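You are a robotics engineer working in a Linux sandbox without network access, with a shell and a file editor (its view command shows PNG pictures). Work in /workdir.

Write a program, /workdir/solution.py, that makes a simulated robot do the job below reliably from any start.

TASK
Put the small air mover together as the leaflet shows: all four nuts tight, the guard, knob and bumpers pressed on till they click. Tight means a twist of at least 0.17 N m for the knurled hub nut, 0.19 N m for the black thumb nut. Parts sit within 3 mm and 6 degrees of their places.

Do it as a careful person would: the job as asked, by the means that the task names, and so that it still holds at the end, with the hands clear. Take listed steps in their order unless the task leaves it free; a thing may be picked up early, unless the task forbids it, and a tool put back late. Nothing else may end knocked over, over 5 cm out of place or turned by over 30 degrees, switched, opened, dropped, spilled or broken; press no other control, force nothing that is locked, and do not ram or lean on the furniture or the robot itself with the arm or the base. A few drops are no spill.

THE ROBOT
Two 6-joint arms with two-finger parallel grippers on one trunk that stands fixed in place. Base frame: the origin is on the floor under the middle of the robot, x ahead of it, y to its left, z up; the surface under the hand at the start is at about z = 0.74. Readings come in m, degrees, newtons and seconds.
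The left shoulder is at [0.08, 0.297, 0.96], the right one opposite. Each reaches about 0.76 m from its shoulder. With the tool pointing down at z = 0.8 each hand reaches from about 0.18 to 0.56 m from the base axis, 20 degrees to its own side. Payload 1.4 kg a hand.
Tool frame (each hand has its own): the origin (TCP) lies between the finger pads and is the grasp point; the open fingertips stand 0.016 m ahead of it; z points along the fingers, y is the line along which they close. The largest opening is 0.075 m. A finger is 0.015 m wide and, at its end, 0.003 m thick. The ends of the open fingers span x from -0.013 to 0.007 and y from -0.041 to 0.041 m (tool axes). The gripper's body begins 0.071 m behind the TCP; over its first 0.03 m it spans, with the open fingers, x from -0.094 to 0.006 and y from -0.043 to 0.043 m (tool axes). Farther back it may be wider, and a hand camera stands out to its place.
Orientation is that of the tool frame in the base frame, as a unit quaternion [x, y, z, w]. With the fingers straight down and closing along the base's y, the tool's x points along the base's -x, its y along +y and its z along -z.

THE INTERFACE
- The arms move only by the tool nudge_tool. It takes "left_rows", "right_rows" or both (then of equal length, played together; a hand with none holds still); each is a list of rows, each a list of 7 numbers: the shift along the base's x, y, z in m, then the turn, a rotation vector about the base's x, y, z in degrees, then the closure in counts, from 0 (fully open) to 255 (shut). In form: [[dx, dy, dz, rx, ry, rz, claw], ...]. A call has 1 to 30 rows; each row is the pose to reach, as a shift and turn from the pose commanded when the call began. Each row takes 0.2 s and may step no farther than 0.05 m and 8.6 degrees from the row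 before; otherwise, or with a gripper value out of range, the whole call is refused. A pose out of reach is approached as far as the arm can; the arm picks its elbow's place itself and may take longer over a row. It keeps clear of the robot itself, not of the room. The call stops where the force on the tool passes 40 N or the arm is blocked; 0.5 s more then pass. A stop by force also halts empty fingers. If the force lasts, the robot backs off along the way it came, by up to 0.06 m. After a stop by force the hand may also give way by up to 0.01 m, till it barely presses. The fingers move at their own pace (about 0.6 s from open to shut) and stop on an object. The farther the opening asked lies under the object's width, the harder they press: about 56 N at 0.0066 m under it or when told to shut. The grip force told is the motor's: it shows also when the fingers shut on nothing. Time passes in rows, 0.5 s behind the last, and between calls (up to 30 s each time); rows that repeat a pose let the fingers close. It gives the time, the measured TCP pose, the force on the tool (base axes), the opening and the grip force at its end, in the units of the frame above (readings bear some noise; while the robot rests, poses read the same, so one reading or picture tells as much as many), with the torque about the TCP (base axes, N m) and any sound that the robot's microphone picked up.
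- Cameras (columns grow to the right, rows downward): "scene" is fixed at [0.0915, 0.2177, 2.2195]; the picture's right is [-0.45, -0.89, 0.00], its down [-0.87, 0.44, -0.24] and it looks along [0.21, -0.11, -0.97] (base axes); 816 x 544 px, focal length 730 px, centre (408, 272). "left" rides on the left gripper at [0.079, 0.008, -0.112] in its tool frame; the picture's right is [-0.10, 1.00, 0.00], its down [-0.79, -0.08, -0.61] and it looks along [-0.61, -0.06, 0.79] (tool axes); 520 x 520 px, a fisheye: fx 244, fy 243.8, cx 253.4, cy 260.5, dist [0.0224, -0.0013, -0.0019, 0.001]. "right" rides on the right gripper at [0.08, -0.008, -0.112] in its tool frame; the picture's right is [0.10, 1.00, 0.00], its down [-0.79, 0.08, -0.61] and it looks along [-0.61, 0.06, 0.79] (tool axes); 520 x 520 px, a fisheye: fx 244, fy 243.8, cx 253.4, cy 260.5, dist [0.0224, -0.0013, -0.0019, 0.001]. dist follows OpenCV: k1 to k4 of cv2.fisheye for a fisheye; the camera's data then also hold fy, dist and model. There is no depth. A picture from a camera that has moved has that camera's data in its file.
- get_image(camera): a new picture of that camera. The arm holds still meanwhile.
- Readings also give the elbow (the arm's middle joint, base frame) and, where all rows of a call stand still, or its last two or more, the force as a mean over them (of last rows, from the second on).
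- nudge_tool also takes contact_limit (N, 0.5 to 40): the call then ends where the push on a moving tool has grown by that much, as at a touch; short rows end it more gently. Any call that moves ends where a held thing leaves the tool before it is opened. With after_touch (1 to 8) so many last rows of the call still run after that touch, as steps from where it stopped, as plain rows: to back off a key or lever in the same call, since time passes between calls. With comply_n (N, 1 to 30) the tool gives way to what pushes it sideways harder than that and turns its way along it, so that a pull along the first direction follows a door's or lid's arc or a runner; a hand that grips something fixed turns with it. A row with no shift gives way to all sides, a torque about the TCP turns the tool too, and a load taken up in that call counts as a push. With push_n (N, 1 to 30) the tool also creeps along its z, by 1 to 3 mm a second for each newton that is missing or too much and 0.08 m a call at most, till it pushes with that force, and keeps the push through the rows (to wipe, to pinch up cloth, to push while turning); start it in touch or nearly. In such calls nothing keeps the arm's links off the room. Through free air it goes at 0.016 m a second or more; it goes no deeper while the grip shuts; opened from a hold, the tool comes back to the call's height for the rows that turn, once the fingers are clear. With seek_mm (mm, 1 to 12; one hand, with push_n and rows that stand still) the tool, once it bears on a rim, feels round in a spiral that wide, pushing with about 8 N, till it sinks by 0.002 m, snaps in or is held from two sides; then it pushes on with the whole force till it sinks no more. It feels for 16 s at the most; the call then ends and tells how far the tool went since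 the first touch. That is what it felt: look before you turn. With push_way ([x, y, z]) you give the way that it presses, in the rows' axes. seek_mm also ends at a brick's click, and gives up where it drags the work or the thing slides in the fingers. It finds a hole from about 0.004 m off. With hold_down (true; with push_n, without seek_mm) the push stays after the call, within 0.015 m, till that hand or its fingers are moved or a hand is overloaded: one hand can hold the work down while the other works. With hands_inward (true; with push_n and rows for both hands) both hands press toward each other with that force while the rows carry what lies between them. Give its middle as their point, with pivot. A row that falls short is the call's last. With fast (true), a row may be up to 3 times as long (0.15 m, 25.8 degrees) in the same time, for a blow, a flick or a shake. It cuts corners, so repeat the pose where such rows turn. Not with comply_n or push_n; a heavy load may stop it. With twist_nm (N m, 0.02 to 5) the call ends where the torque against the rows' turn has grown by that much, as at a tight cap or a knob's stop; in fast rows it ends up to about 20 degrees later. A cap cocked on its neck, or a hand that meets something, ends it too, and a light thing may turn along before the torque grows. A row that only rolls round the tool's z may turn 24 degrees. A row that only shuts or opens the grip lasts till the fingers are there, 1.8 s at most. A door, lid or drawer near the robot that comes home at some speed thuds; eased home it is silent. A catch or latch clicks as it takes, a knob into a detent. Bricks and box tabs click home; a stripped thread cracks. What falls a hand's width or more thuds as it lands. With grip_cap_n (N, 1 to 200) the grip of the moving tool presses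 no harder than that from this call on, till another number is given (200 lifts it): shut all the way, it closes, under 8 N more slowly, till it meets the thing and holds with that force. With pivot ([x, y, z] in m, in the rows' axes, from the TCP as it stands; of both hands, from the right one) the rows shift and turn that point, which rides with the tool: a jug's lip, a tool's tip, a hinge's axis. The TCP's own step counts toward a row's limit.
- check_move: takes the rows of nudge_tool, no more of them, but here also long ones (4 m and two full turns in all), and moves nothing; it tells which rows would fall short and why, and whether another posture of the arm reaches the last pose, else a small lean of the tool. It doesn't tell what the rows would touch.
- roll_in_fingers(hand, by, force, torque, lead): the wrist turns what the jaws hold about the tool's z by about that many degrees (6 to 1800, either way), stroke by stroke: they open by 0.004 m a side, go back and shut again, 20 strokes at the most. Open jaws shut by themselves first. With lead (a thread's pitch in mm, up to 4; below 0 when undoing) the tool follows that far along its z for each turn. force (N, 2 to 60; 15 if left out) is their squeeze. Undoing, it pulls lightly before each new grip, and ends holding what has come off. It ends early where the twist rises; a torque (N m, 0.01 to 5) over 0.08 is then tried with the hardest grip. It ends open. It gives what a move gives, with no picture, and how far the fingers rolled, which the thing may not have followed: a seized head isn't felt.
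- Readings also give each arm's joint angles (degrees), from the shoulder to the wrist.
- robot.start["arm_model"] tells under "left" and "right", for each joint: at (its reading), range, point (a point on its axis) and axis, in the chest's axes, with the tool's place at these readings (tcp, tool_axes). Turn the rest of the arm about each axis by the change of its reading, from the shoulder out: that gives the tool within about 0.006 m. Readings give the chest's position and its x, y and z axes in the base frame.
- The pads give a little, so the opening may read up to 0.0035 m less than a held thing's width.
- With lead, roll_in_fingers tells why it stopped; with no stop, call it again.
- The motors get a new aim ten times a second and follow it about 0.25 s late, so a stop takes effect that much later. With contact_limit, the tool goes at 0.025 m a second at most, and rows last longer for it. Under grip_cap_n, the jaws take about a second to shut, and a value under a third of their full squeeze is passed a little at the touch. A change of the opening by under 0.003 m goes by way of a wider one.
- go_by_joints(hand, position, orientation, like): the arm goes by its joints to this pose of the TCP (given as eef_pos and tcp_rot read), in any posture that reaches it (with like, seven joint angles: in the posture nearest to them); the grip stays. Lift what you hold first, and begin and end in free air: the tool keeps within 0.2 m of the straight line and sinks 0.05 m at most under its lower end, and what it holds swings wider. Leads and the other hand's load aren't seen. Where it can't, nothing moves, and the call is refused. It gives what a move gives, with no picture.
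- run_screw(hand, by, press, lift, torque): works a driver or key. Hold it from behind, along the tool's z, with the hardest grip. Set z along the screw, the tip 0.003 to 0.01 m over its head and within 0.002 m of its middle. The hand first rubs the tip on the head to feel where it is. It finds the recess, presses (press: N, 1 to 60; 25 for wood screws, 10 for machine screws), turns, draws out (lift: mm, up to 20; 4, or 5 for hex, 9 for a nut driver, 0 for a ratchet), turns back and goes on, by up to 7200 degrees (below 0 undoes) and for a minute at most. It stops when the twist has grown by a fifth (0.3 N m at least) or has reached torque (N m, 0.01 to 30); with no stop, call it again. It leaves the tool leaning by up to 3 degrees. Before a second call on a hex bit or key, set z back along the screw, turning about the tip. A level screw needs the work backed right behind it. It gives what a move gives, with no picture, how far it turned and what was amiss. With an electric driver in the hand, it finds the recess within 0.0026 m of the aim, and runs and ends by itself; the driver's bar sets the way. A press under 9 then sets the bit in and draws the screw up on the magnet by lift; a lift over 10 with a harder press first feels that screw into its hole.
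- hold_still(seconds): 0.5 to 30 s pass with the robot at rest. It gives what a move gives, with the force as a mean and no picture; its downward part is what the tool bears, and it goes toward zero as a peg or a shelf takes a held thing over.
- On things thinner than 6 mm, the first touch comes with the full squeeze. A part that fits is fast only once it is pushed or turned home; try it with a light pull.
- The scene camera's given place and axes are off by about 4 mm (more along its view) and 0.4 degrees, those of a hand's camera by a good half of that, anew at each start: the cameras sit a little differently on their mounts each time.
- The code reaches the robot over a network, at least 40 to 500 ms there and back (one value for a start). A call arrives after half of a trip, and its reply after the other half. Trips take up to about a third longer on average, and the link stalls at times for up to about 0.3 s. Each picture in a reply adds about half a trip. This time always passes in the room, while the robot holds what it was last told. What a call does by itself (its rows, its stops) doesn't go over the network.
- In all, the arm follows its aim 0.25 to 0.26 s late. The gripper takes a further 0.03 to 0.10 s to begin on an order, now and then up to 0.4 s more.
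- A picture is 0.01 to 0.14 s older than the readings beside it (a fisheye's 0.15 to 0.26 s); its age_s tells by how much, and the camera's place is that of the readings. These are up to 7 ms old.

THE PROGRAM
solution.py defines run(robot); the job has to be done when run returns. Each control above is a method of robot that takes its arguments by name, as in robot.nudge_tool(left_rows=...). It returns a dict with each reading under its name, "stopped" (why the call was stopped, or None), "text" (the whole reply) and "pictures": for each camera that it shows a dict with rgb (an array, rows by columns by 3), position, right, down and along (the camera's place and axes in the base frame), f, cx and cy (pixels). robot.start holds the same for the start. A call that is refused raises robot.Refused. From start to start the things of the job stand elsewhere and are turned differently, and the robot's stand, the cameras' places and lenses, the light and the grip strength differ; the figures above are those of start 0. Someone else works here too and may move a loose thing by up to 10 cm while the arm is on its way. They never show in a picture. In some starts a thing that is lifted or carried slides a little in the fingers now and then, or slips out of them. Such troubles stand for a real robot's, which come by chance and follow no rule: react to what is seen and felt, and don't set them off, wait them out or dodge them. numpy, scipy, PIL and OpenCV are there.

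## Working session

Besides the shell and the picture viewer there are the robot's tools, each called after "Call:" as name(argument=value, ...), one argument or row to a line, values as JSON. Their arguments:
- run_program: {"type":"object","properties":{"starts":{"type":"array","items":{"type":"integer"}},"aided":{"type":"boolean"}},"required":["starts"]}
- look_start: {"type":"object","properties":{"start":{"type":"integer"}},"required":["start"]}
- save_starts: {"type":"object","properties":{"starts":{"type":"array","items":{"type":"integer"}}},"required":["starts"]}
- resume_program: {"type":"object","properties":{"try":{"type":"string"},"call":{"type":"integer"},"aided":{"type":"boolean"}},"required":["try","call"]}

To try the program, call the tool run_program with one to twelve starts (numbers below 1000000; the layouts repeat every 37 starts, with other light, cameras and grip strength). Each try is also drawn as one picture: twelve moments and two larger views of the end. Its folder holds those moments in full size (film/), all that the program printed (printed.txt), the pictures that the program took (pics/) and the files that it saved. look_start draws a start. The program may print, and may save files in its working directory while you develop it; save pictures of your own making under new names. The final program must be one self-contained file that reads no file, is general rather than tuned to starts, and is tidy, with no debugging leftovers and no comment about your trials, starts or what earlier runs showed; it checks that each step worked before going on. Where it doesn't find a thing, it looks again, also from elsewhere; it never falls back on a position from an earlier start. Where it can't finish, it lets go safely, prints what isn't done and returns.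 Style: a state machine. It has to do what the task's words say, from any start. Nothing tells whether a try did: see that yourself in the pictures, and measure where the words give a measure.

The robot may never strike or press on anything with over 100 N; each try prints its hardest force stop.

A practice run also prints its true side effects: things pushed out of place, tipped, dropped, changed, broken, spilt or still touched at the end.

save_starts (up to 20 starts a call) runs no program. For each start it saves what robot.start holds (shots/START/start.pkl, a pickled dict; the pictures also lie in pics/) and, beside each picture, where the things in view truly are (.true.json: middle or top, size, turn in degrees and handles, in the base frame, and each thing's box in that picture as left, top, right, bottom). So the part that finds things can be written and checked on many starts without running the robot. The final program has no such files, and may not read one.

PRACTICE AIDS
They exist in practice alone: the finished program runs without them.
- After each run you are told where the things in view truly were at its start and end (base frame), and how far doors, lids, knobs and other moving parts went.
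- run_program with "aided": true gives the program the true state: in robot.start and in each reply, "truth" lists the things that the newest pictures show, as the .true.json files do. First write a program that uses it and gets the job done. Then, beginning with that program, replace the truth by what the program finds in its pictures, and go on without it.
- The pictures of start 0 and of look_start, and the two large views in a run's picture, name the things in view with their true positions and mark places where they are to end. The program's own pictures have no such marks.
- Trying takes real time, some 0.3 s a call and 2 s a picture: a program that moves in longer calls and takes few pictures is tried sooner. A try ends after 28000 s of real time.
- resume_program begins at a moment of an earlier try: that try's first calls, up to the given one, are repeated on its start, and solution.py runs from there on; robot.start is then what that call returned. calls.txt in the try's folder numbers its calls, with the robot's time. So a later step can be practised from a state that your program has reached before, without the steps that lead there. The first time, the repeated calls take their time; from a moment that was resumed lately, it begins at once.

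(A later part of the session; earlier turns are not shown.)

```bash
cd /workdir; wc src/*.py; cat src/e_find.py src/f_world.py
```

```text
   146    746   4933 src/a_base.py
   265   2005  14178 src/b_shapes.py
   285   1684  13681 src/c_vision.py
   186    901   8254 src/d_arm.py
   162   1171   9411 src/e_find.py
   280   1739  14467 src/f_world.py
   403   2626  19139 src/g_plan.py
   519   2812  25149 src/h_states.py
  2246  13684 109212 total
# ---------------------------------------------------------------- finding things in a picture

# The paint that gives each thing away, and the height and radius (mm) of the blob that it makes.
BLOBS = {'lower': ('orange', 22, 85), 'upper': ('orange', 35, 85), 'impeller': ('white', 28, 25),
         'guard': ('black', 6, 54), 'stand': ('wood', 12, 22), 'capacitor': ('green', 20, 16),
         'knob': ('yellow', 10, 14), 'hub nut': ('brass', 7, 12), 'mount': ('blue', 7, 10),
         'nut': ('black', 8, 13), 'motor': ('copper', 22, 12), 'bumper': ('grey', 6, 11)}
# The turn after which a thing looks and fits the same again; round things are not listed.
PERIOD = {'lower': 360 * DEG, 'upper': 360 * DEG, 'knob': 360 * DEG, 'motor': 120 * DEG,
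          'grille': 180 * DEG, 'stand': 180 * DEG}
# The leans, in quarter turns, in which a part may come to rest after a fall or a knock.
TOPPLES = {'mount': (1,), 'nut': (1, 2), 'hub nut': (1, 2), 'bumper': (1, 2), 'knob': (1, 2), 'capacitor': (1, 2)}


def postures(thing, place):
    """The poses in which the thing may rest at this place."""
    leans = (0, *TOPPLES.get(thing.kind, ())) if thing.upset else (0,)
    return [upright(*place[:2], TABLE, yaw * DEG) @ thing.shape.resting(lean * 90 * DEG)
            for lean in leans for yaw in range(0, 360, 30 if lean == 1 else 360)]


def tints(colour):
    """Hue and saturation as three channels that sum to nought, plus a little of the brightness."""
    grey = colour.mean(-1, keepdims=True) + 0.12
    return ((colour + 0.12) / grey - 1 + 0.2 * np.log(grey / 1.12)).astype(np.float32)


def saturation(tint):
    return norm(tint - tint.mean(-1, keepdims=True))


class Chart:
    """A picture laid onto a level plane, without the things already known: it suggests where a thing may be."""

    def __init__(self, picture, bodies, kind, raised):
        paint, height, radius = BLOBS[kind]
        self.picture, self.paint = picture, paint
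        self.cell = np.clip(radius / 5, 2.5, 6) * MM
        self.radius = radius * MM / self.cell
        eye = picture.pose[:3, 3]
        x, y = np.arange(0.16, 0.86, self.cell), eye[1] + np.arange(-0.4, 0.4, self.cell)
        self.points = np.stack(np.meshgrid(x, y, [TABLE + (height + raised) * MM], indexing='ij'), -1)[:, :, 0]
        pixels = picture.project(self.points)
        self.open = picture.sample(picture.uncovered(bodies), pixels / 4) * (norm(self.points - eye) < 0.46)
        self.tint = tints(picture.sample(picture.colour, pixels))
        self.bare = (saturation(self.tint) < 0.07) & (np.abs(self.tint.mean(-1)) < 0.15)

    def blurred(self, values, width):
        weights = self.open.astype(np.float32)
        blur = lambda image: cv2.GaussianBlur(image.astype(np.float32), (0, 0), width * self.radius)
        return blur(values * weights) / (blur(weights) + 0.02)

    def ringed(self, values, radius, waves=0):
        """The mean of the values on a ring round each cell, weighted by so many waves along the ring."""
        size = int(radius / self.cell) + 3
        x, y = np.mgrid[-size:size + 1, -size:size + 1] * self.cell
        ring = np.exp(1j * waves * np.arctan2(y, x)) * (np.abs(np.hypot(x, y) - radius) < 4.5 * MM)
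        return signal.fftconvolve(values * self.open, ring / np.abs(ring).sum(), 'same')

    def spokes(self):
        """How clearly the motor's twelve copper bars stand round each cell; the phase tells how they are turned."""
        return self.ringed(np.clip(self.tint[..., 0] - self.tint[..., 2], -0.1, 0.3), 16.5 * MM, 12)

    def rims(self):
        """How clearly the impeller's bright rim runs round each cell."""
        grey = self.tint.mean(-1)
        return self.ringed(np.clip(grey - self.blurred(grey, 0.4), -0.04, 0.04), 61 * MM).real

    def stains(self):
        """How much the paint stands out at each cell from bare table round it."""
        wanted = tints(np.mean(PAINT[self.paint], 0))
        wanted = wanted if saturation(wanted) > 0.1 else np.full(3, -0.1)
        along = self.tint @ wanted / norm(wanted)
        like = np.clip(along - 0.8 * norm(self.tint - along[..., None] * wanted / norm(wanted)), -0.1, None)
        like = np.minimum(like, 1.3 * norm(wanted) + 0.1)
        score = (self.blurred(like, 0.55) - self.blurred(like, 1.6)) * np.minimum(self.blurred(self.bare, 2), 0.35)
        return score * (cv2.GaussianBlur(self.open.astype(np.float32), (0, 0), 0.55 * self.radius) > 0.55)

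    def blobs(self, count):
        """The cells where the thing most likely is."""
        if self.paint == 'copper':
            score = np.abs(self.spokes()) / 3
        else:
            score = self.rims() / 2 if self.paint == 'white' else self.stains()
        in_reach = np.min([norm((self.points - root)[..., :2]) for root in ROOTS.values()], 0) < 0.735
        cells = np.argwhere((score == ndimage.maximum_filter(score, int(2 * self.radius))) & (score > 0.005) & in_reach)
        return cells[np.argsort(-score[tuple(cells.T)])[:count]]

    def best_shift(self, group, cell):
        """Slides a drawing of the group round this cell; returns how well it fits at best, and the shift."""
        size, slack = int(1.9 * self.radius), int(0.7 * self.radius)
        window = np.stack(np.meshgrid(*[np.arange(-size, size + 1)] * 2, [0], indexing='ij'), -1)[:, :, 0]
        rays = (self.points[tuple(cell)] + window * self.cell - self.picture.pose[:3, 3]).reshape(-1, 3)
        drawn = tints(self.picture.cast(group, rays / norm(rays)[:, None])[2]).reshape(window.shape)
        around = lambda image: cv2.getRectSubPix(
            image.astype(np.float32), (2 * (size + slack) + 1,) * 2, (float(cell[1]), float(cell[0])))
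        seen = [around(self.tint[..., k] * self.open) for k in range(3)] + [around(self.open)]
        weights = [2 * drawn[..., k] for k in range(3)] + [-norm(drawn) ** 2]
        gain = sum(cv2.matchTemplate(a, np.ascontiguousarray(b), cv2.TM_CCORR) for a, b in zip(seen, weights))
        return gain.max(), np.r_[np.array(np.unravel_index(gain.argmax(), gain.shape)) - slack, 0] * self.cell

    def guesses(self, group, cell):
        """Poses in which the group's first thing may stand at this blob."""
        thing, before = group[0], group[0].local
        spot = upright(*self.points[tuple(cell)][:2], TABLE)
        if thing.kind not in PERIOD or thing.kind == 'knob':
            return postures(thing, spot[:3, 3])
        if thing.kind == 'motor':
            return spot @ upright(0, 0, 0, np.angle(self.spokes()[tuple(cell)]) / 12 + np.arange(4) * 30 * DEG)
        tried = []
        for yaw in np.arange(0, PERIOD[thing.kind] - DEG, 20 * DEG):
            thing.local = spot @ upright(0, 0, 0, yaw)
            gain, shift = self.best_shift(group, cell)
            if gain > 0:
                tried.append((gain, shifted(thing.local, shift)))
        thing.local = before
        return [pose for _, pose in sorted(tried, key=lambda t: -t[0])[:3]]


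def colour_errors(picture, group, bodies):
    """How far the group's hue and its brightness, against the table beside it, are from the model's."""
    corners = picture.project(np.vstack([carried(b.pose, b.shape.points) for b in group]))
    low, high = corners.min(0), corners.max(0)
    pixels = np.stack(np.meshgrid(*np.linspace(1.4 * low - 0.4 * high, 1.4 * high - 0.4 * low, 28).T), -1).reshape(-1, 2)
    pixels = pixels[picture.sample(picture.valid, pixels) > 0]
    if len(pixels) < 50:
        return np.full(2, np.inf)
    _, who, drawn = picture.cast(bodies, picture.rays(pixels))
    seen = picture.sample(picture.colour, pixels)
    own = np.isin(who, [bodies.index(b) for b in group])
    table = (who < 0) & (saturation(tints(seen)) < 0.12)
    if own.sum() < 30 or table.sum() < 30:
        return np.full(2, np.inf)
    off = np.median(tints(seen[own] / np.median(seen[table], 0)) - tints(drawn[own]), 0)
    return np.array([saturation(off), abs(off.mean()) / 0.2])


def pointer_turn(picture, knob, bodies):
    """How far the dark line on the knob is turned from the model's y axis, if it shows clearly."""
    radii, across = np.arange(4.5, 11.6, 0.5), np.arange(-3, 3.1, 0.25)

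    def pixels(angles, sideways):
        points = np.stack(np.broadcast_arrays(-sideways, radii[:, None], 17.6), -1).reshape(-1, 3) * MM
        return picture.project(carried(knob.pose @ frame(about(2, angles), np.zeros(3)), points))

    angles = np.arange(-180, 180, 3) * DEG
    fan = pixels(angles, np.zeros(1))
    clear = picture.cast(bodies, picture.rays(fan.reshape(-1, 2)))[1] == bodies.index(knob)
    light = picture.sample(picture.colour, fan)[..., :2].mean(-1)
    dark = np.median(1 - light / (ndimage.median_filter(light, (23, 1), mode='wrap') + 0.05), 1)
    dark = ndimage.gaussian_filter1d(dark, 1.3, mode='wrap')
    lead = dark.max() - np.roll(dark, -dark.argmax())[10:-10].max()
    if lead < 0.05 or (clear * picture.sample(picture.valid, fan).ravel()).mean() < 0.85:
        return None
    angle = angles[dark.argmax()]
    for _ in range(2):
        light = picture.sample(picture.colour, pixels(angle, across))[:, :2].mean(1).reshape(len(radii), -1)
        dark = np.maximum(1 - light / (np.linspace(light[:, 0], light[:, -1], len(across)).T + 1e-3), 0) ** 2
        middles = dark @ across / (dark.sum(1) + 1e-9)
        angle += np.polyfit(np.r_[0, radii], np.r_[0, middles], 1, w=np.r_[0.25, np.ones(len(radii))])[0]
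    return angle

# ---------------------------------------------------------------- the table and what stands on it

STAND_FRONT, STAND_TOP = 0.165, 0.905
# Places for a hand: the arm's swing outward (degrees), its reach, its height, and the tool's tilt and turn (degrees).
PARKING = (40, 0.27, 0.96, 10, 0)
LOOKOUTS = [(-50, 0.36, 0.92, 10, 0), (-40, 0.52, 0.92, 25, 0), (-15, 0.58, 0.92, 25, 0), (15, 0.52, 0.92, 20, 0),
            (-5, 0.34, 0.92, 10, 0), (35, 0.36, 0.92, 10, 0)]
MORE_LOOKOUTS = [(swing, reach, 0.9, tilt, 30 * side) for side in (1, -1)
                 for reach, tilt, swings in ((0.28, 0, (-60, -20, 20)), (0.43, 10, (25, -5, -30, -50)),
                                             (0.56, 30, (-30, -5, 15)))
                 for swing in swings]


def flat(shift, yaw):
    """The covariance of something that stands on a level seat."""
    return spread([shift, shift, 0.15], [0.1, 0.1, yaw])


def evidence(bodies):
    """How much the edges that the last fit found outweigh those that it missed; lying is held less likely."""
    match, shown = joint_match(bodies)
    return max(match - 0.55, 0) * shown * (0.65 if bodies[0].lean == 1 else 1)


class World:
    """The arms and the things: looking at them, finding them, and moving among them.

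    A thing that is not where it should be counts as unseen, but stays an obstacle until it is found again.
    The tool poses in which the present step has failed are kept, so that it is tried another way.
    """

    # The share of its edges that a thing must show to count as there: in plain view, and under a held part.
    SURE, HIDDEN = 0.42, 0.25

    def __init__(self, robot):
        self.belief = Belief()
        self.arms = [Arm(robot, self.belief, name) for name in ('left', 'right')]
        self.things = [self.belief.add(Body(kind, SHAPES[kind], None, upright(-FAR, 0, TABLE)), flat(1, 1))
                       for kind in [*BLOBS, 'grille'] for _ in range(3 if kind in ('mount', 'nut', 'bumper') else 1)]
        stand = self.first('stand')
        self.belief.reset(self.first('grille'), stand, shifted(stand.pose, 5 * MM * UP), spread(0.7, 1))
        self.bounds = np.array([[0.45, 0.0], [0.45, 0.0]])
        self.failures = []

    def first(self, kind):
        return next(thing for thing in self.things if thing.kind == kind)

    def group(self, thing):
        """The thing with all that sits on it."""
        return [thing] + [b for b in self.things if b.root is thing and b is not thing]

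    def scene(self, arm):
        return [arm.fingers] + [b for b in self.things if b.root.seen]

    def unseen(self):
        return [b for b in self.things if b.parent is None and not b.seen]

    def widen_bounds(self):
        """The table is known to reach at least as far as things have been seen standing on it."""
        points = [carried(b.pose, b.shape.footprint())[:, :2] for b in self.things if b.parent is None and b.seen]
        points = np.vstack([self.bounds] + points)
        self.bounds = np.array([points.min(0), points.max(0)])

    def calibrate(self, arm, picture):
        """Finds how the camera sits on the hand from the outline of the fingers."""
        saved = self.belief.saved()
        self.belief.fit(picture, arm.camera, [arm.fingers], [arm.fingers], Belief.WIDE)
        if arm.fingers.match > 0.68:
            arm.fingers.seen = True
        else:
            self.belief.restore(saved)

    def look(self, arm, schedule=Belief.NARROW, enough=SURE):
        """Takes a picture, fits the things in it, and looks in it for those that are missing."""
        picture = arm.picture()
        bodies = self.scene(arm)
        arm.grey = picture.balance(bodies, arm.grey)
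        for body in [arm.fingers] + self.things:
            body.match, body.shown = 0.0, 0
        if not arm.fingers.seen:
            self.calibrate(arm, picture)
            if not arm.fingers.seen:
                return picture
        subjects = [b for b in bodies if norm(b.place - arm.camera.place) < 0.35 + 3 * b.shape.radius
                    and b.root.parent in (None, arm)]
        saved = self.belief.saved()
        start = self.best_start(arm, picture, subjects, bodies)
        self.belief.fit(picture, arm.camera, subjects, bodies, schedule, start=start)
        scores = {b: joint_match(self.group(b)) for b in subjects[1:] if b.root is b}
        weak = [b for b, (match, shown) in scores.items() if shown and match < (0.3 if b.parent else enough)]
        if weak:
            self.belief.restore(saved)
            self.belief.fit(picture, arm.camera, [b for b in subjects if b.root not in weak], bodies, schedule, start=start)
        for thing in weak:
            if thing.parent is None and scores[thing][1] >= 12 + 400 * thing.shape.radius:
                thing.seen = self.regain(arm, picture, thing)
                thing.upset |= not thing.seen
        for kind in BLOBS:
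            self.find(arm, picture, [b for b in self.unseen() if b.kind == kind])
        self.read_pointer(arm, picture)
        return picture

    def read_pointer(self, arm, picture):
        """Learns how the knob is turned from the line on it; a far, flat or shaded view counts for little."""
        knob = self.first('knob')
        sight, axis = arm.camera.place - knob.place, knob.pose[:3, 2]
        if knob.match < 0.5 or norm(sight) > 0.3 or sight @ axis < 0.03 or knob.lean:
            return
        off = pointer_turn(picture, knob, self.scene(arm))
        if off is not None:
            shaded = norm(knob.place - arm.pose[:3, 3]) < 0.025
            error = (45 if shaded else 18) * DEG * norm(sight) ** 2 * (norm(sight) / (sight @ axis)) ** 2.5
            spin = np.r_[0, 0, 0, knob.local[:3, 2]]
            self.belief.loosen(knob, np.outer(spin, spin) * max(abs(off) - 3 * error, 0) ** 2)
            turning = self.belief.motion(knob, knob.place) - self.belief.motion(arm.camera, knob.place)
            self.belief.observe(axis @ turning[3:], off, error)

    def look_from(self, arm, post):
        goal = arm.post(*post)
        if joint_room(arm.joints(goal)) > 0:
            self.travel(arm, goal)
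            self.look(arm, Belief.WIDE)

    def lose(self, thing):
        self.belief.reset(thing, None, upright(*thing.middle[:2], TABLE), flat(30, 30))
        thing.seen, thing.upset = False, True

    def best_start(self, arm, picture, subjects, bodies):
        """While the camera's bearing is poorly known, tries the fit from several sides of the estimate."""
        H = self.belief.motion(arm.camera, arm.camera.place)[3:]
        variances, axes = np.linalg.eigh(H @ self.belief.P @ H.T)
        ways = self.belief.P @ H.T @ axes / np.sqrt(variances)
        if variances[-1] < (1.5 * DEG) ** 2 or len(subjects) < 2:
            return None
        saved, tried = self.belief.saved(), []
        for start in [0 * ways[:, 0], *(1.3 * ways[:, 1:].T), *(-1.3 * ways[:, 1:].T)]:
            self.belief.fit(picture, arm.camera, subjects, bodies, Belief.WIDE[:3], start=start)
            tried.append((joint_match(subjects[1:])[0], start))
            self.belief.restore(saved)
        return max(tried, key=lambda t: t[0])[1]

    def regain(self, arm, picture, thing):
        """Tries whether the thing has only been pushed a little."""
        saved = self.belief.saved()
        self.belief.loosen(thing, flat(8, 4))
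        self.belief.fit(picture, arm.camera, self.group(thing), self.scene(arm), Belief.WIDE)
        if joint_match(self.group(thing))[0] > 0.5:
            return True
        self.belief.restore(saved)
        return False

    def find(self, arm, picture, missing):
        """Tries the missing things, all of one kind, at the likeliest blobs and keeps those that fit."""
        if not missing:
            return
        covered = self.first('upper').root is missing[0] is self.first('lower')
        chart = Chart(picture, self.scene(arm), missing[0].kind, 40 * covered)
        for cell in chart.blobs(len(missing) + 2):
            thing = min(missing, key=lambda b: norm(b.place - chart.points[tuple(cell)]))
            if self.try_poses(arm, picture, thing, chart.guesses(self.group(thing), cell)):
                missing.remove(thing)
            if not missing:
                return

    def try_poses(self, arm, picture, thing, poses, to_beat=0.0):
        """Keeps the thing in the pose that fits best, if that beats this score."""
        saved = self.belief.saved()
        best = to_beat, saved
        for pose in poses:
            best = max(best, (self.trial(arm, picture, thing, pose), self.belief.saved()), key=lambda t: t[0])
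            self.belief.restore(saved)
        self.belief.restore(best[1])
        return best[0] > to_beat

    def judge_posture(self, arm, picture, thing):
        """From close by, tries whether a thing that may have toppled rests in another way than was thought.

        The ends of a lying thing look too much alike to be swapped: that shows once it has been stood up.
        """
        if thing.upset and thing.seen and thing.parent is None:
            others = [pose for pose in postures(thing, thing.middle)
                      if -0.8 - (thing.lean != 1) < pose[:3, 2] @ thing.pose[:3, 2] < 0.8]
            self.try_poses(arm, picture, thing, others, 1.1 * evidence([thing]))
            thing.upset = thing.lean > 0

    def trial(self, arm, picture, thing, pose):
        """Fits the thing from this pose on; returns the evidence for it, or nought if it does not look right there."""
        self.belief.reset(thing, None, pose, flat(30, 12))
        thing.seen, picture.pose = True, arm.camera.pose
        group, bodies = self.group(thing), self.scene(arm)
        coloured = saturation(tints(np.array(PAINT[BLOBS[thing.kind][0]][1]))) > 0.1
        limits = np.array([0.6, 0.85] if coloured else [0.12, 0.55 if thing.kind == 'nut' else 0.4])
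        if (colour_errors(picture, group, bodies) > limits + [0.25, 0.45]).any():
            return 0
        well_placed = thing.shape.radius < 0.02 or thing.kind == 'motor'
        self.belief.fit(picture, arm.camera, group, bodies, Belief.WIDE[int(well_placed):], 0.5)
        match, shown = joint_match(group)
        if match < 0.7 or shown < 1050 * sum(b.shape.radius for b in group):
            return 0
        if thing.kind == 'bumper' and not thing.lean and self.match_as(arm, picture, thing, SHAPES['nut']) > match - 0.1:
            return 0
        return evidence(group) * (colour_errors(picture, group, bodies) < limits).all()

    def match_as(self, arm, picture, thing, shape):
        """How well another shape would fit in the thing's place."""
        saved = self.belief.saved()
        thing.shape = shape
        self.belief.loosen(thing, flat(30, 12))
        self.belief.fit(picture, arm.camera, [thing], self.scene(arm), Belief.WIDE[1:])
        match = thing.match
        self.belief.restore(saved)
        picture.pose = arm.camera.pose
        return match

    def obstacles(self, ignore=None):
        return [b for b in self.things if b is not ignore and not b.held]

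    def clearance(self, poses, points, ignore=None):
        """For each tool pose, how far the hand, with these points on it, stays from all things (0.03 m at most)."""
        placed, things = carried(poses, points), self.obstacles(ignore)
        x, _, z = np.moveaxis(placed, -1, 0)
        stand = np.maximum(x - STAND_FRONT, z - STAND_TOP)
        leaflet = max(self.bounds[1, 0], 0.6) + 0.025 + 0.7 * (z - TABLE) - x
        room = np.minimum.reduce([b.distance(placed) for b in things] + [z - TABLE + 8 * MM, stand, leaflet]).min(-1)
        tips = carried(inverse(poses), np.vstack([carried(b.pose, b.shape.tips) for b in things]))[..., None, :]
        beyond = np.maximum(np.maximum(HAND_BOXES[:, 0] - tips, tips - HAND_BOXES[:, 1]), 0)
        return np.minimum(room, norm(beyond).min((-1, -2)) - 3 * MM)

    def blinded(self, arm, poses, ignore):
        """For each tool pose, whether something stands between the camera and the fingertips."""
        sight = carried(poses, np.outer(np.linspace(0.2, 0.8, 12), arm.mount[:3, 3]))
        return np.min([b.distance(sight) for b in self.obstacles(ignore)], (0, -1)) < 0

    def route(self, arm, goal):
        """Joint readings along a free way to the goal: straight up, over on an arc, and straight down."""
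        points, best = arm.outline(), None
        heights = (0, 0.025, 0.05, 0.09, 0.13)
        ends = []
        for pose in (arm.pose, goal):
            q = arm.joints(shifted(pose, np.outer(heights, UP)))
            ends.append(q[:1 + int(np.cumprod(joint_room(q[1:]) > -2 * DEG).sum())])
        s = np.linspace(0, 1, 25)[:, None]
        arc = np.sin(np.pi / 2 * np.minimum(1, 3 * np.minimum(s, 1 - s))) * [0, -DEG, 0, 0, 0, 0]
        at_ends = self.clearance(np.array([arm.pose, goal]), points)
        options = itertools.product(range(len(ends[0])), range(len(ends[1])), (0, 6, 13, 22, 35))
        for i, j, lift in sorted(options, key=lambda o: heights[o[0]] + heights[o[1]] + o[2] / 100):
            q = ends[0][i] * (1 - s) + ends[1][j] * s + lift * arc
            poses = arm.true_at(q)
            wanted = np.minimum.reduce([np.full(len(q), 0.02),
                                        at_ends[0] - MM + 0.5 * norm(poses[:, :3, 3] - arm.pose[:3, 3]),
                                        at_ends[1] - MM + 0.5 * norm(poses[:, :3, 3] - goal[:3, 3])])
            lack = (wanted - self.clearance(poses, points)).max()
            if best is None or lack < best[0]:
                best = lack, np.r_[ends[0][1:i + 1], q[1:], ends[1][:j][::-1]]
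            if lack <= 0:
                break
        if best[0] > 0.012:
            self.failures.append(goal)
            raise Trouble('there is no free way for the hand')
        return best[1]

    def travel(self, arm, goal):
        """Takes the hand to the goal through free air, once the other one is out of the way."""
        for other in self.arms:
            if other is not arm:
                self.park(other)
        self.fly(arm, goal)

    def park(self, arm):
        goal = arm.post(*PARKING)
        if norm(arm.pose[:3, 3] - goal[:3, 3]) > 0.04:
            self.fly(arm, goal)

    def fly(self, arm, goal):
        stopped = arm.play(arm.paced(tool_at(arm.root, self.route(arm, goal)), 0.038), 2)
        arm.rebase(0.5)
        if stopped:
            raise Trouble(f'the {arm.name} arm was stopped on its way')
```

View /workdir/runs/028_start72/film.png

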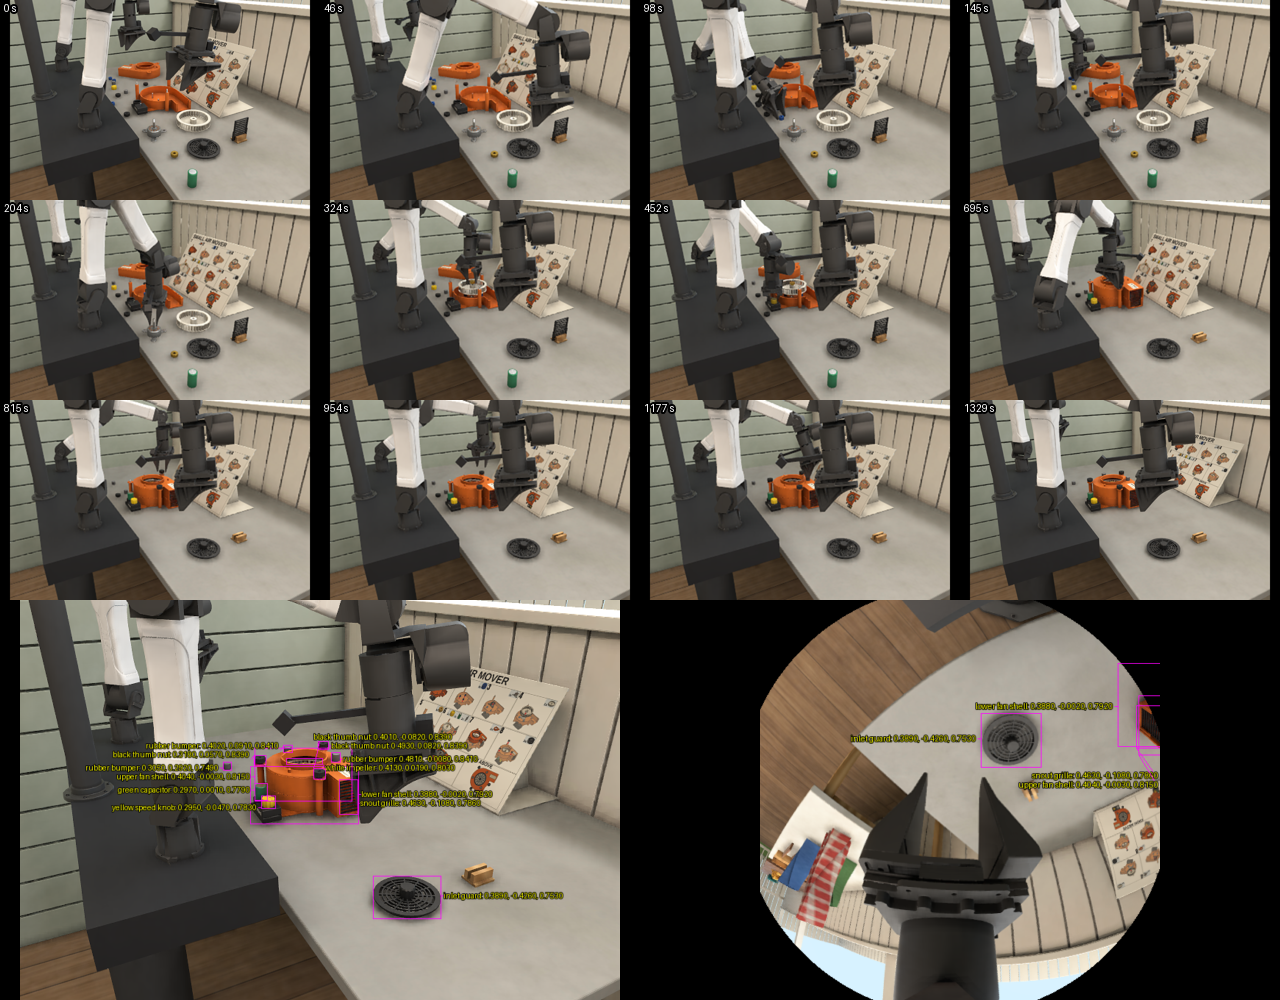

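```bash
cd /workdir/dev; cat harness.py | head -150; cat v10.py
```

```text
import sys,os,time,pickle,json,traceback
import numpy as np,cv2
import core as C
from models import KEY
np.set_printoptions(precision=2,suppress=True,linewidth=200)
C.Shape.shiny=False
OFFS={'lower':(22.5,-24.3),'upper':(22.2,-9.3),'motor':(0,10.3)}
REN={'cap':'capacitor','hubnut':'hub nut'}
def truth_pose(t):
    k=KEY[t['name']];k=REN.get(k,k);R=C.about(2,np.radians(t['yaw']))
    p=np.array(t['centre'])-R@np.r_[OFFS.get(k,(0,0)),0]*1e-3;p[2]=t['foot_top_z'][0]
    return k,C.frame(R,p)
class Proxy:
    def __init__(s,robot,n=0):
        s.robot=robot;s.start=robot.start;s.Refused=robot.Refused;s.n=n;s.log=[];s.truth=robot.start.get('truth');s.t0=time.time();s.last=robot.start
        s.f=open('log.pkl','wb');pickle.dump(dict(n=n,name='start',r=robot.start),s.f)
    def __getattr__(s,name):
        if name.startswith('__'): raise AttributeError(name)
        def f(**k):
            r=getattr(s.robot,name)(**k);s.n+=1
            pickle.dump(dict(n=s.n,name=name,args=k,r=r),s.f);s.f.flush()
            if r.get('truth'): s.truth=r['truth']
            if 'clock' in r and 'left_eef_pos' in r:
                s.last=r
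                h=k.get('hand') or ('left' if 'left_rows' in k else 'right')
                rows=k.get(h+'_rows');o={a:(np.round(b,3).tolist() if isinstance(b,(list,float)) else b) for a,b in k.items() if not a.endswith('rows')}
                d=f"{len(rows)}r {np.array(rows[-1][:3])*1e3} {np.linalg.norm(rows[-1][3:6]):.0f}d c{rows[-1][6]}" if rows else name
                extra=[l for l in r['text'].split('\n') if l and not l.startswith(('left','right','clock','chest','truth','{','[','  ')) and 'truth' not in l and 'stops so far' not in l]
                print(f"  #{s.n} t{r['clock']:.0f} {h[0]} {d} {o or ''} -> {np.array(r[h+'_eef_pos'])*1e3} F{np.array(r[h+'_wrist_force'])} Mz{r[h+'_wrist_torque'][2]} g{r[h+'_finger_gap']*1e3:.1f}/{r[h+'_grip_force']:.0f} {'STOP '+str(r['stopped']) if r['stopped'] else ''} {' | '.join(extra)[:400]}",flush=True)
            return r
        return f
def overlay(p,bodies,k=2):
    im=cv2.resize(np.clip(p.rgb,0,255).astype(np.uint8)[:,:,::-1],None,fx=k,fy=k,interpolation=cv2.INTER_CUBIC)
    for b in bodies:
        pts,px,nr,st=p.edges(b,bodies)
        if not len(pts): continue
        y,w=C.matched(*p.peaks(px,nr,st,3,*[True][:b.shape.shiny]),np.zeros(len(px)),.8)
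        for q,ww in zip(px,w): cv2.circle(im,tuple(np.round(((q+.5)*k-.5)*8).astype(int)),7,(0,255,0) if ww>.5 else (255,0,255),-1,cv2.LINE_AA,3)
    return im
def hook(px,overlays=True):
    os.makedirs('ov',exist_ok=True);look=C.World.look
    def f(self,arm,*a,**k):
        p=look(self,arm,*a,**k)
        print(f"  #{px.n} look {arm.name[0]}",' '.join(f"{b.kind[:3]}{'*' if b is arm.held else ''}{b.match:.2f}/{b.shown}" for b in [arm.fingers]+self.things if b.shown>=6 and (b.match<.6 or b.kind in('lower','fingers') or b.parent is not None or C.norm(b.place-arm.pose[:3,3])<.1)),flush=True)
        if overlays: cv2.imwrite(f'ov/{px.n:03d}.jpg',overlay(p,[arm.fingers]+self.things))
        return p
    C.World.look=f
class _P(pickle.Pickler):
    def persistent_id(s,o):
        if isinstance(o,Proxy): return 'robot'
        if isinstance(o,C.Shape):
            if o is C.CASING: return 'casing'
            for k,v in C.SHAPES.items():
                if v is o: return k
class _U(pickle.Unpickler):
    def persistent_load(s,i): return s.px if i=='robot' else C.CASING if i=='casing' else C.SHAPES[i]
def snap(px,obj,label=''):
    os.makedirs('snap',exist_ok=True)
    with open(f'snap/{px.n:04d}.pkl','wb') as f: _P(f).dump(obj)
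def load(px,path):
    u=_U(open(path,'rb'));u.px=px;o=u.load()
    if isinstance(o,tuple) and hasattr(o[0],'world'):
        A=o[0]
        for b in A.world.belief.nodes:
            if isinstance(b,C.Body) and not hasattr(b,'grip'): b.grip=C.GRIPS.get(b.kind)
            if isinstance(b,C.Body) and not hasattr(b,'upset'): b.upset=False
        for a in A.world.arms: a.fingers.shape=C.gripper_shape(a.gap)
        if A.leg and not hasattr(A.leg,'grip'): A.leg.grip=A.leg.part.grip
        if not isinstance(A.blocked_at,list): A.blocked_at=[] if A.blocked_at is None else [A.blocked_at]
    return o
def show_truth(px,kinds=None):
    th=[(t,*truth_pose(t)) for t in px.truth or [] if t['name'] in KEY]
    low=[T for t,k,T in th if k=='lower']
    if not low: return
    L=low[0];out=[f"lower {L[:3,3]*1e3} yaw {np.degrees(C.yaw_of(L)):.0f}"]
    for t,k,T in th:
        X=C.inverse(L)@T
        if k!='lower' and C.norm(X[:2,3])<.15 and (kinds is None or k in kinds): out.append(f"{k} {X[:3,3]*1e3} yaw{np.degrees(C.yaw_of(X)):.0f} tilt{t['tilt']}")
    print('  TRUTH',' ; '.join(out),flush=True)
def wrap(main,n=0,overlays=True):
    def run(robot):
        keep=sys.stdout;sys.stdout=open('out.txt','w');px=Proxy(robot,n);hook(px,overlays)
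        try: main(px)
        except Exception: traceback.print_exc(file=sys.stdout)
        print(f'END calls {px.n} real {time.time()-px.t0:.0f} cpu {time.process_time():.0f}');sys.stdout.flush();sys.stdout=keep
        print(''.join(open('out.txt').readlines()[-3:])[-600:])
    return run
def readlog(p):
    f=open(p,'rb');L=[]
    while True:
        try: L.append(pickle.load(f))
        except (EOFError,pickle.UnpicklingError): return L
class Replay:
    class Refused(Exception): pass
    def __init__(s,folder,n=None):
        s.L=readlog(f'/workdir/runs/{folder}/log.pkl');s.k=0 if n is None else [e['n'] for e in s.L].index(n);s.start=s.L[s.k]['r']
    def __getattr__(s,name):
        if name.startswith('__'): raise AttributeError(name)
        def f(**k):
            s.k+=1;e=s.L[s.k]
            assert e['name']==name,(e['n'],e['name'],name)
            return e['r']
        return f

def tilt_of(T): return np.degrees(np.arctan2(-T[2,0],-T[2,2]))
def start_no():
    import re
    m=re.search(r'start(\d+)',os.getcwd());return int(m.group(1)) if m else -1
def true_of(px,body):
    c=[truth_pose(t)+(t,) for t in px.truth or [] if t['name'] in KEY];c=[(C.norm(T[:3,3]-body.place),T,t) for k,T,t in c if k==body.kind]
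    return min(c,key=lambda c:c[0])[1:] if c else (None,None)
class Dev(C.Assembly):
    limit=1e9;skip=False
    def has_entered(s):
        s.zz=s.arm.read[2,3];return super().has_entered()
    def step(s,state):
        px=s.robot;S=C.State
        if state in(S.CHOOSE,S.ALIGN,S.SCREW): snap(px,(s,state))
        if px.last['clock']>s.limit and state==S.CHOOSE: print('@ LIMIT');return S.FINISH
        before=s.troubles[s.seat];seat=s.seat;n0=px.n;t0=px.last['clock'];c0=time.process_time()
        new=super().step(state)
        l=s.leg;txt=''
        if state==S.SURVEY: txt=f"unseen {[b.kind for b in s.world.unseen()]} bounds {s.world.bounds.ravel()}"
        elif new==S.REACH: txt=f"{l.part.kind} {l.arm.name[0]}{np.degrees(np.arccos(-l.hold[2,2])):.0f}{' RIGHTING lean %d tilts %.0f %.0f -> lean %.0f'%(l.part.lean,tilt_of(l.part.pose@l.hold),tilt_of(l.seat.pose@l.hold),np.degrees(np.arccos(np.clip(l.seat.pose[2,2],-1,1)))) if l.righting else ''} cost {l.cost:.1f} from {l.part.place[:2]} to {'seat' if l.seat.base else l.seat.pose[:2,3]} dyaw {np.degrees(C.wrapped(C.yaw_of(l.seat.pose)-C.yaw_of(l.part.pose))):.0f}"
        elif state==S.GRASP: txt=f"gap {s.arm.gap*1e3:.1f}"
        elif state==S.DRAG: d=C.difference(l.part.pose,l.seat.pose);txt=f"off {d[:2]*1e3} {np.degrees(d[5]):.0f} seen {l.part.seen} m{l.part.match:.2f}"
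        elif state in(S.ALIGN,S.FEEL,S.INSERT,S.RELEASE): txt=f"miss {l.seat.miss(l.part)*1e3} skew {np.degrees(l.seat.skew(l.part))} m{l.part.match:.2f}/{l.part.shown}"
        elif state==S.SCREW: txt=f"turned {seat.turned:.0f} z {seat.miss(seat.part)[2]*1e3:.1f} m{seat.part.match:.2f}"
        if state==S.RIGHT or state==S.REACH and l.part.upset: T,t=true_of(px,l.part);txt+=f" seen {l.part.seen} lean {l.part.lean} m{l.part.match:.2f}/{l.part.shown} TRUE {t and (t['centre'],t['tilt'])}"
        if state==S.INSERT and seat.fastening=='screw' and l.seat.base: txt+=f' deeper {(max(s.blocked_at)-s.zz)*1e3:.1f}'
        if state in(S.RELEASE,S.SCREW):
            p=seat.part if state==S.SCREW else l.part;T,t=true_of(px,p);L,_=true_of(px,s.shell)
            if T is not None and L is not None: X=C.inverse(L)@T;txt+=f" TRUE {X[:3,3]*1e3} yaw {np.degrees(C.yaw_of(X)):.0f} tilt {t['tilt']}"
        bad=s.troubles[seat]>before
        print(f"@ {n0}-{px.n} t{t0:.0f}+{px.last['clock']-t0:.0f} cpu{time.process_time()-c0:.0f} {s.seat.kind} {state.name}{' BAD' if bad else ''} {txt}",flush=True)
        if s.skip and new==S.FINISH and state!=S.FINISH and not all(x.done for x in s.seats) and seat.kind not in('mount','motor','impeller','upper'):
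            print('@ SKIP',seat.kind)
            if s.arm.held:
                s.troubles[seat]=0
                try: s.recover()
                except C.Trouble: pass
                s.finish()
                if s.arm.held: return None
            else: s.let_go(s.arm.gap+.013,.04)
            seat.done=True;return S.CHOOSE
        return new
from harness import *
# v10.py RUN:call ... crops round the fingers, upright
ims=[]
for a in sys.argv[1:]:
    d,n=a.split(':');L=readlog(f'/workdir/runs/{d}/log.pkl');e=[e for e in L if e['n']==int(n)][0]
    im=list(e['r']['pictures'].values())[0]['rgb'][:,:,::-1]
    c=cv2.resize(im[170:400,140:370],None,fx=2,fy=2,interpolation=cv2.INTER_CUBIC)[::-1,::-1].copy()
    cv2.putText(c,a[4:],(5,18),0,.6,(0,0,255),2);ims.append(c)
while len(ims)%3: ims.append(ims[0]*0)
cv2.imwrite('/workdir/dev/v.png',np.vstack([np.hstack(ims[i:i+3]) for i in range(0,len(ims),3)]))
```

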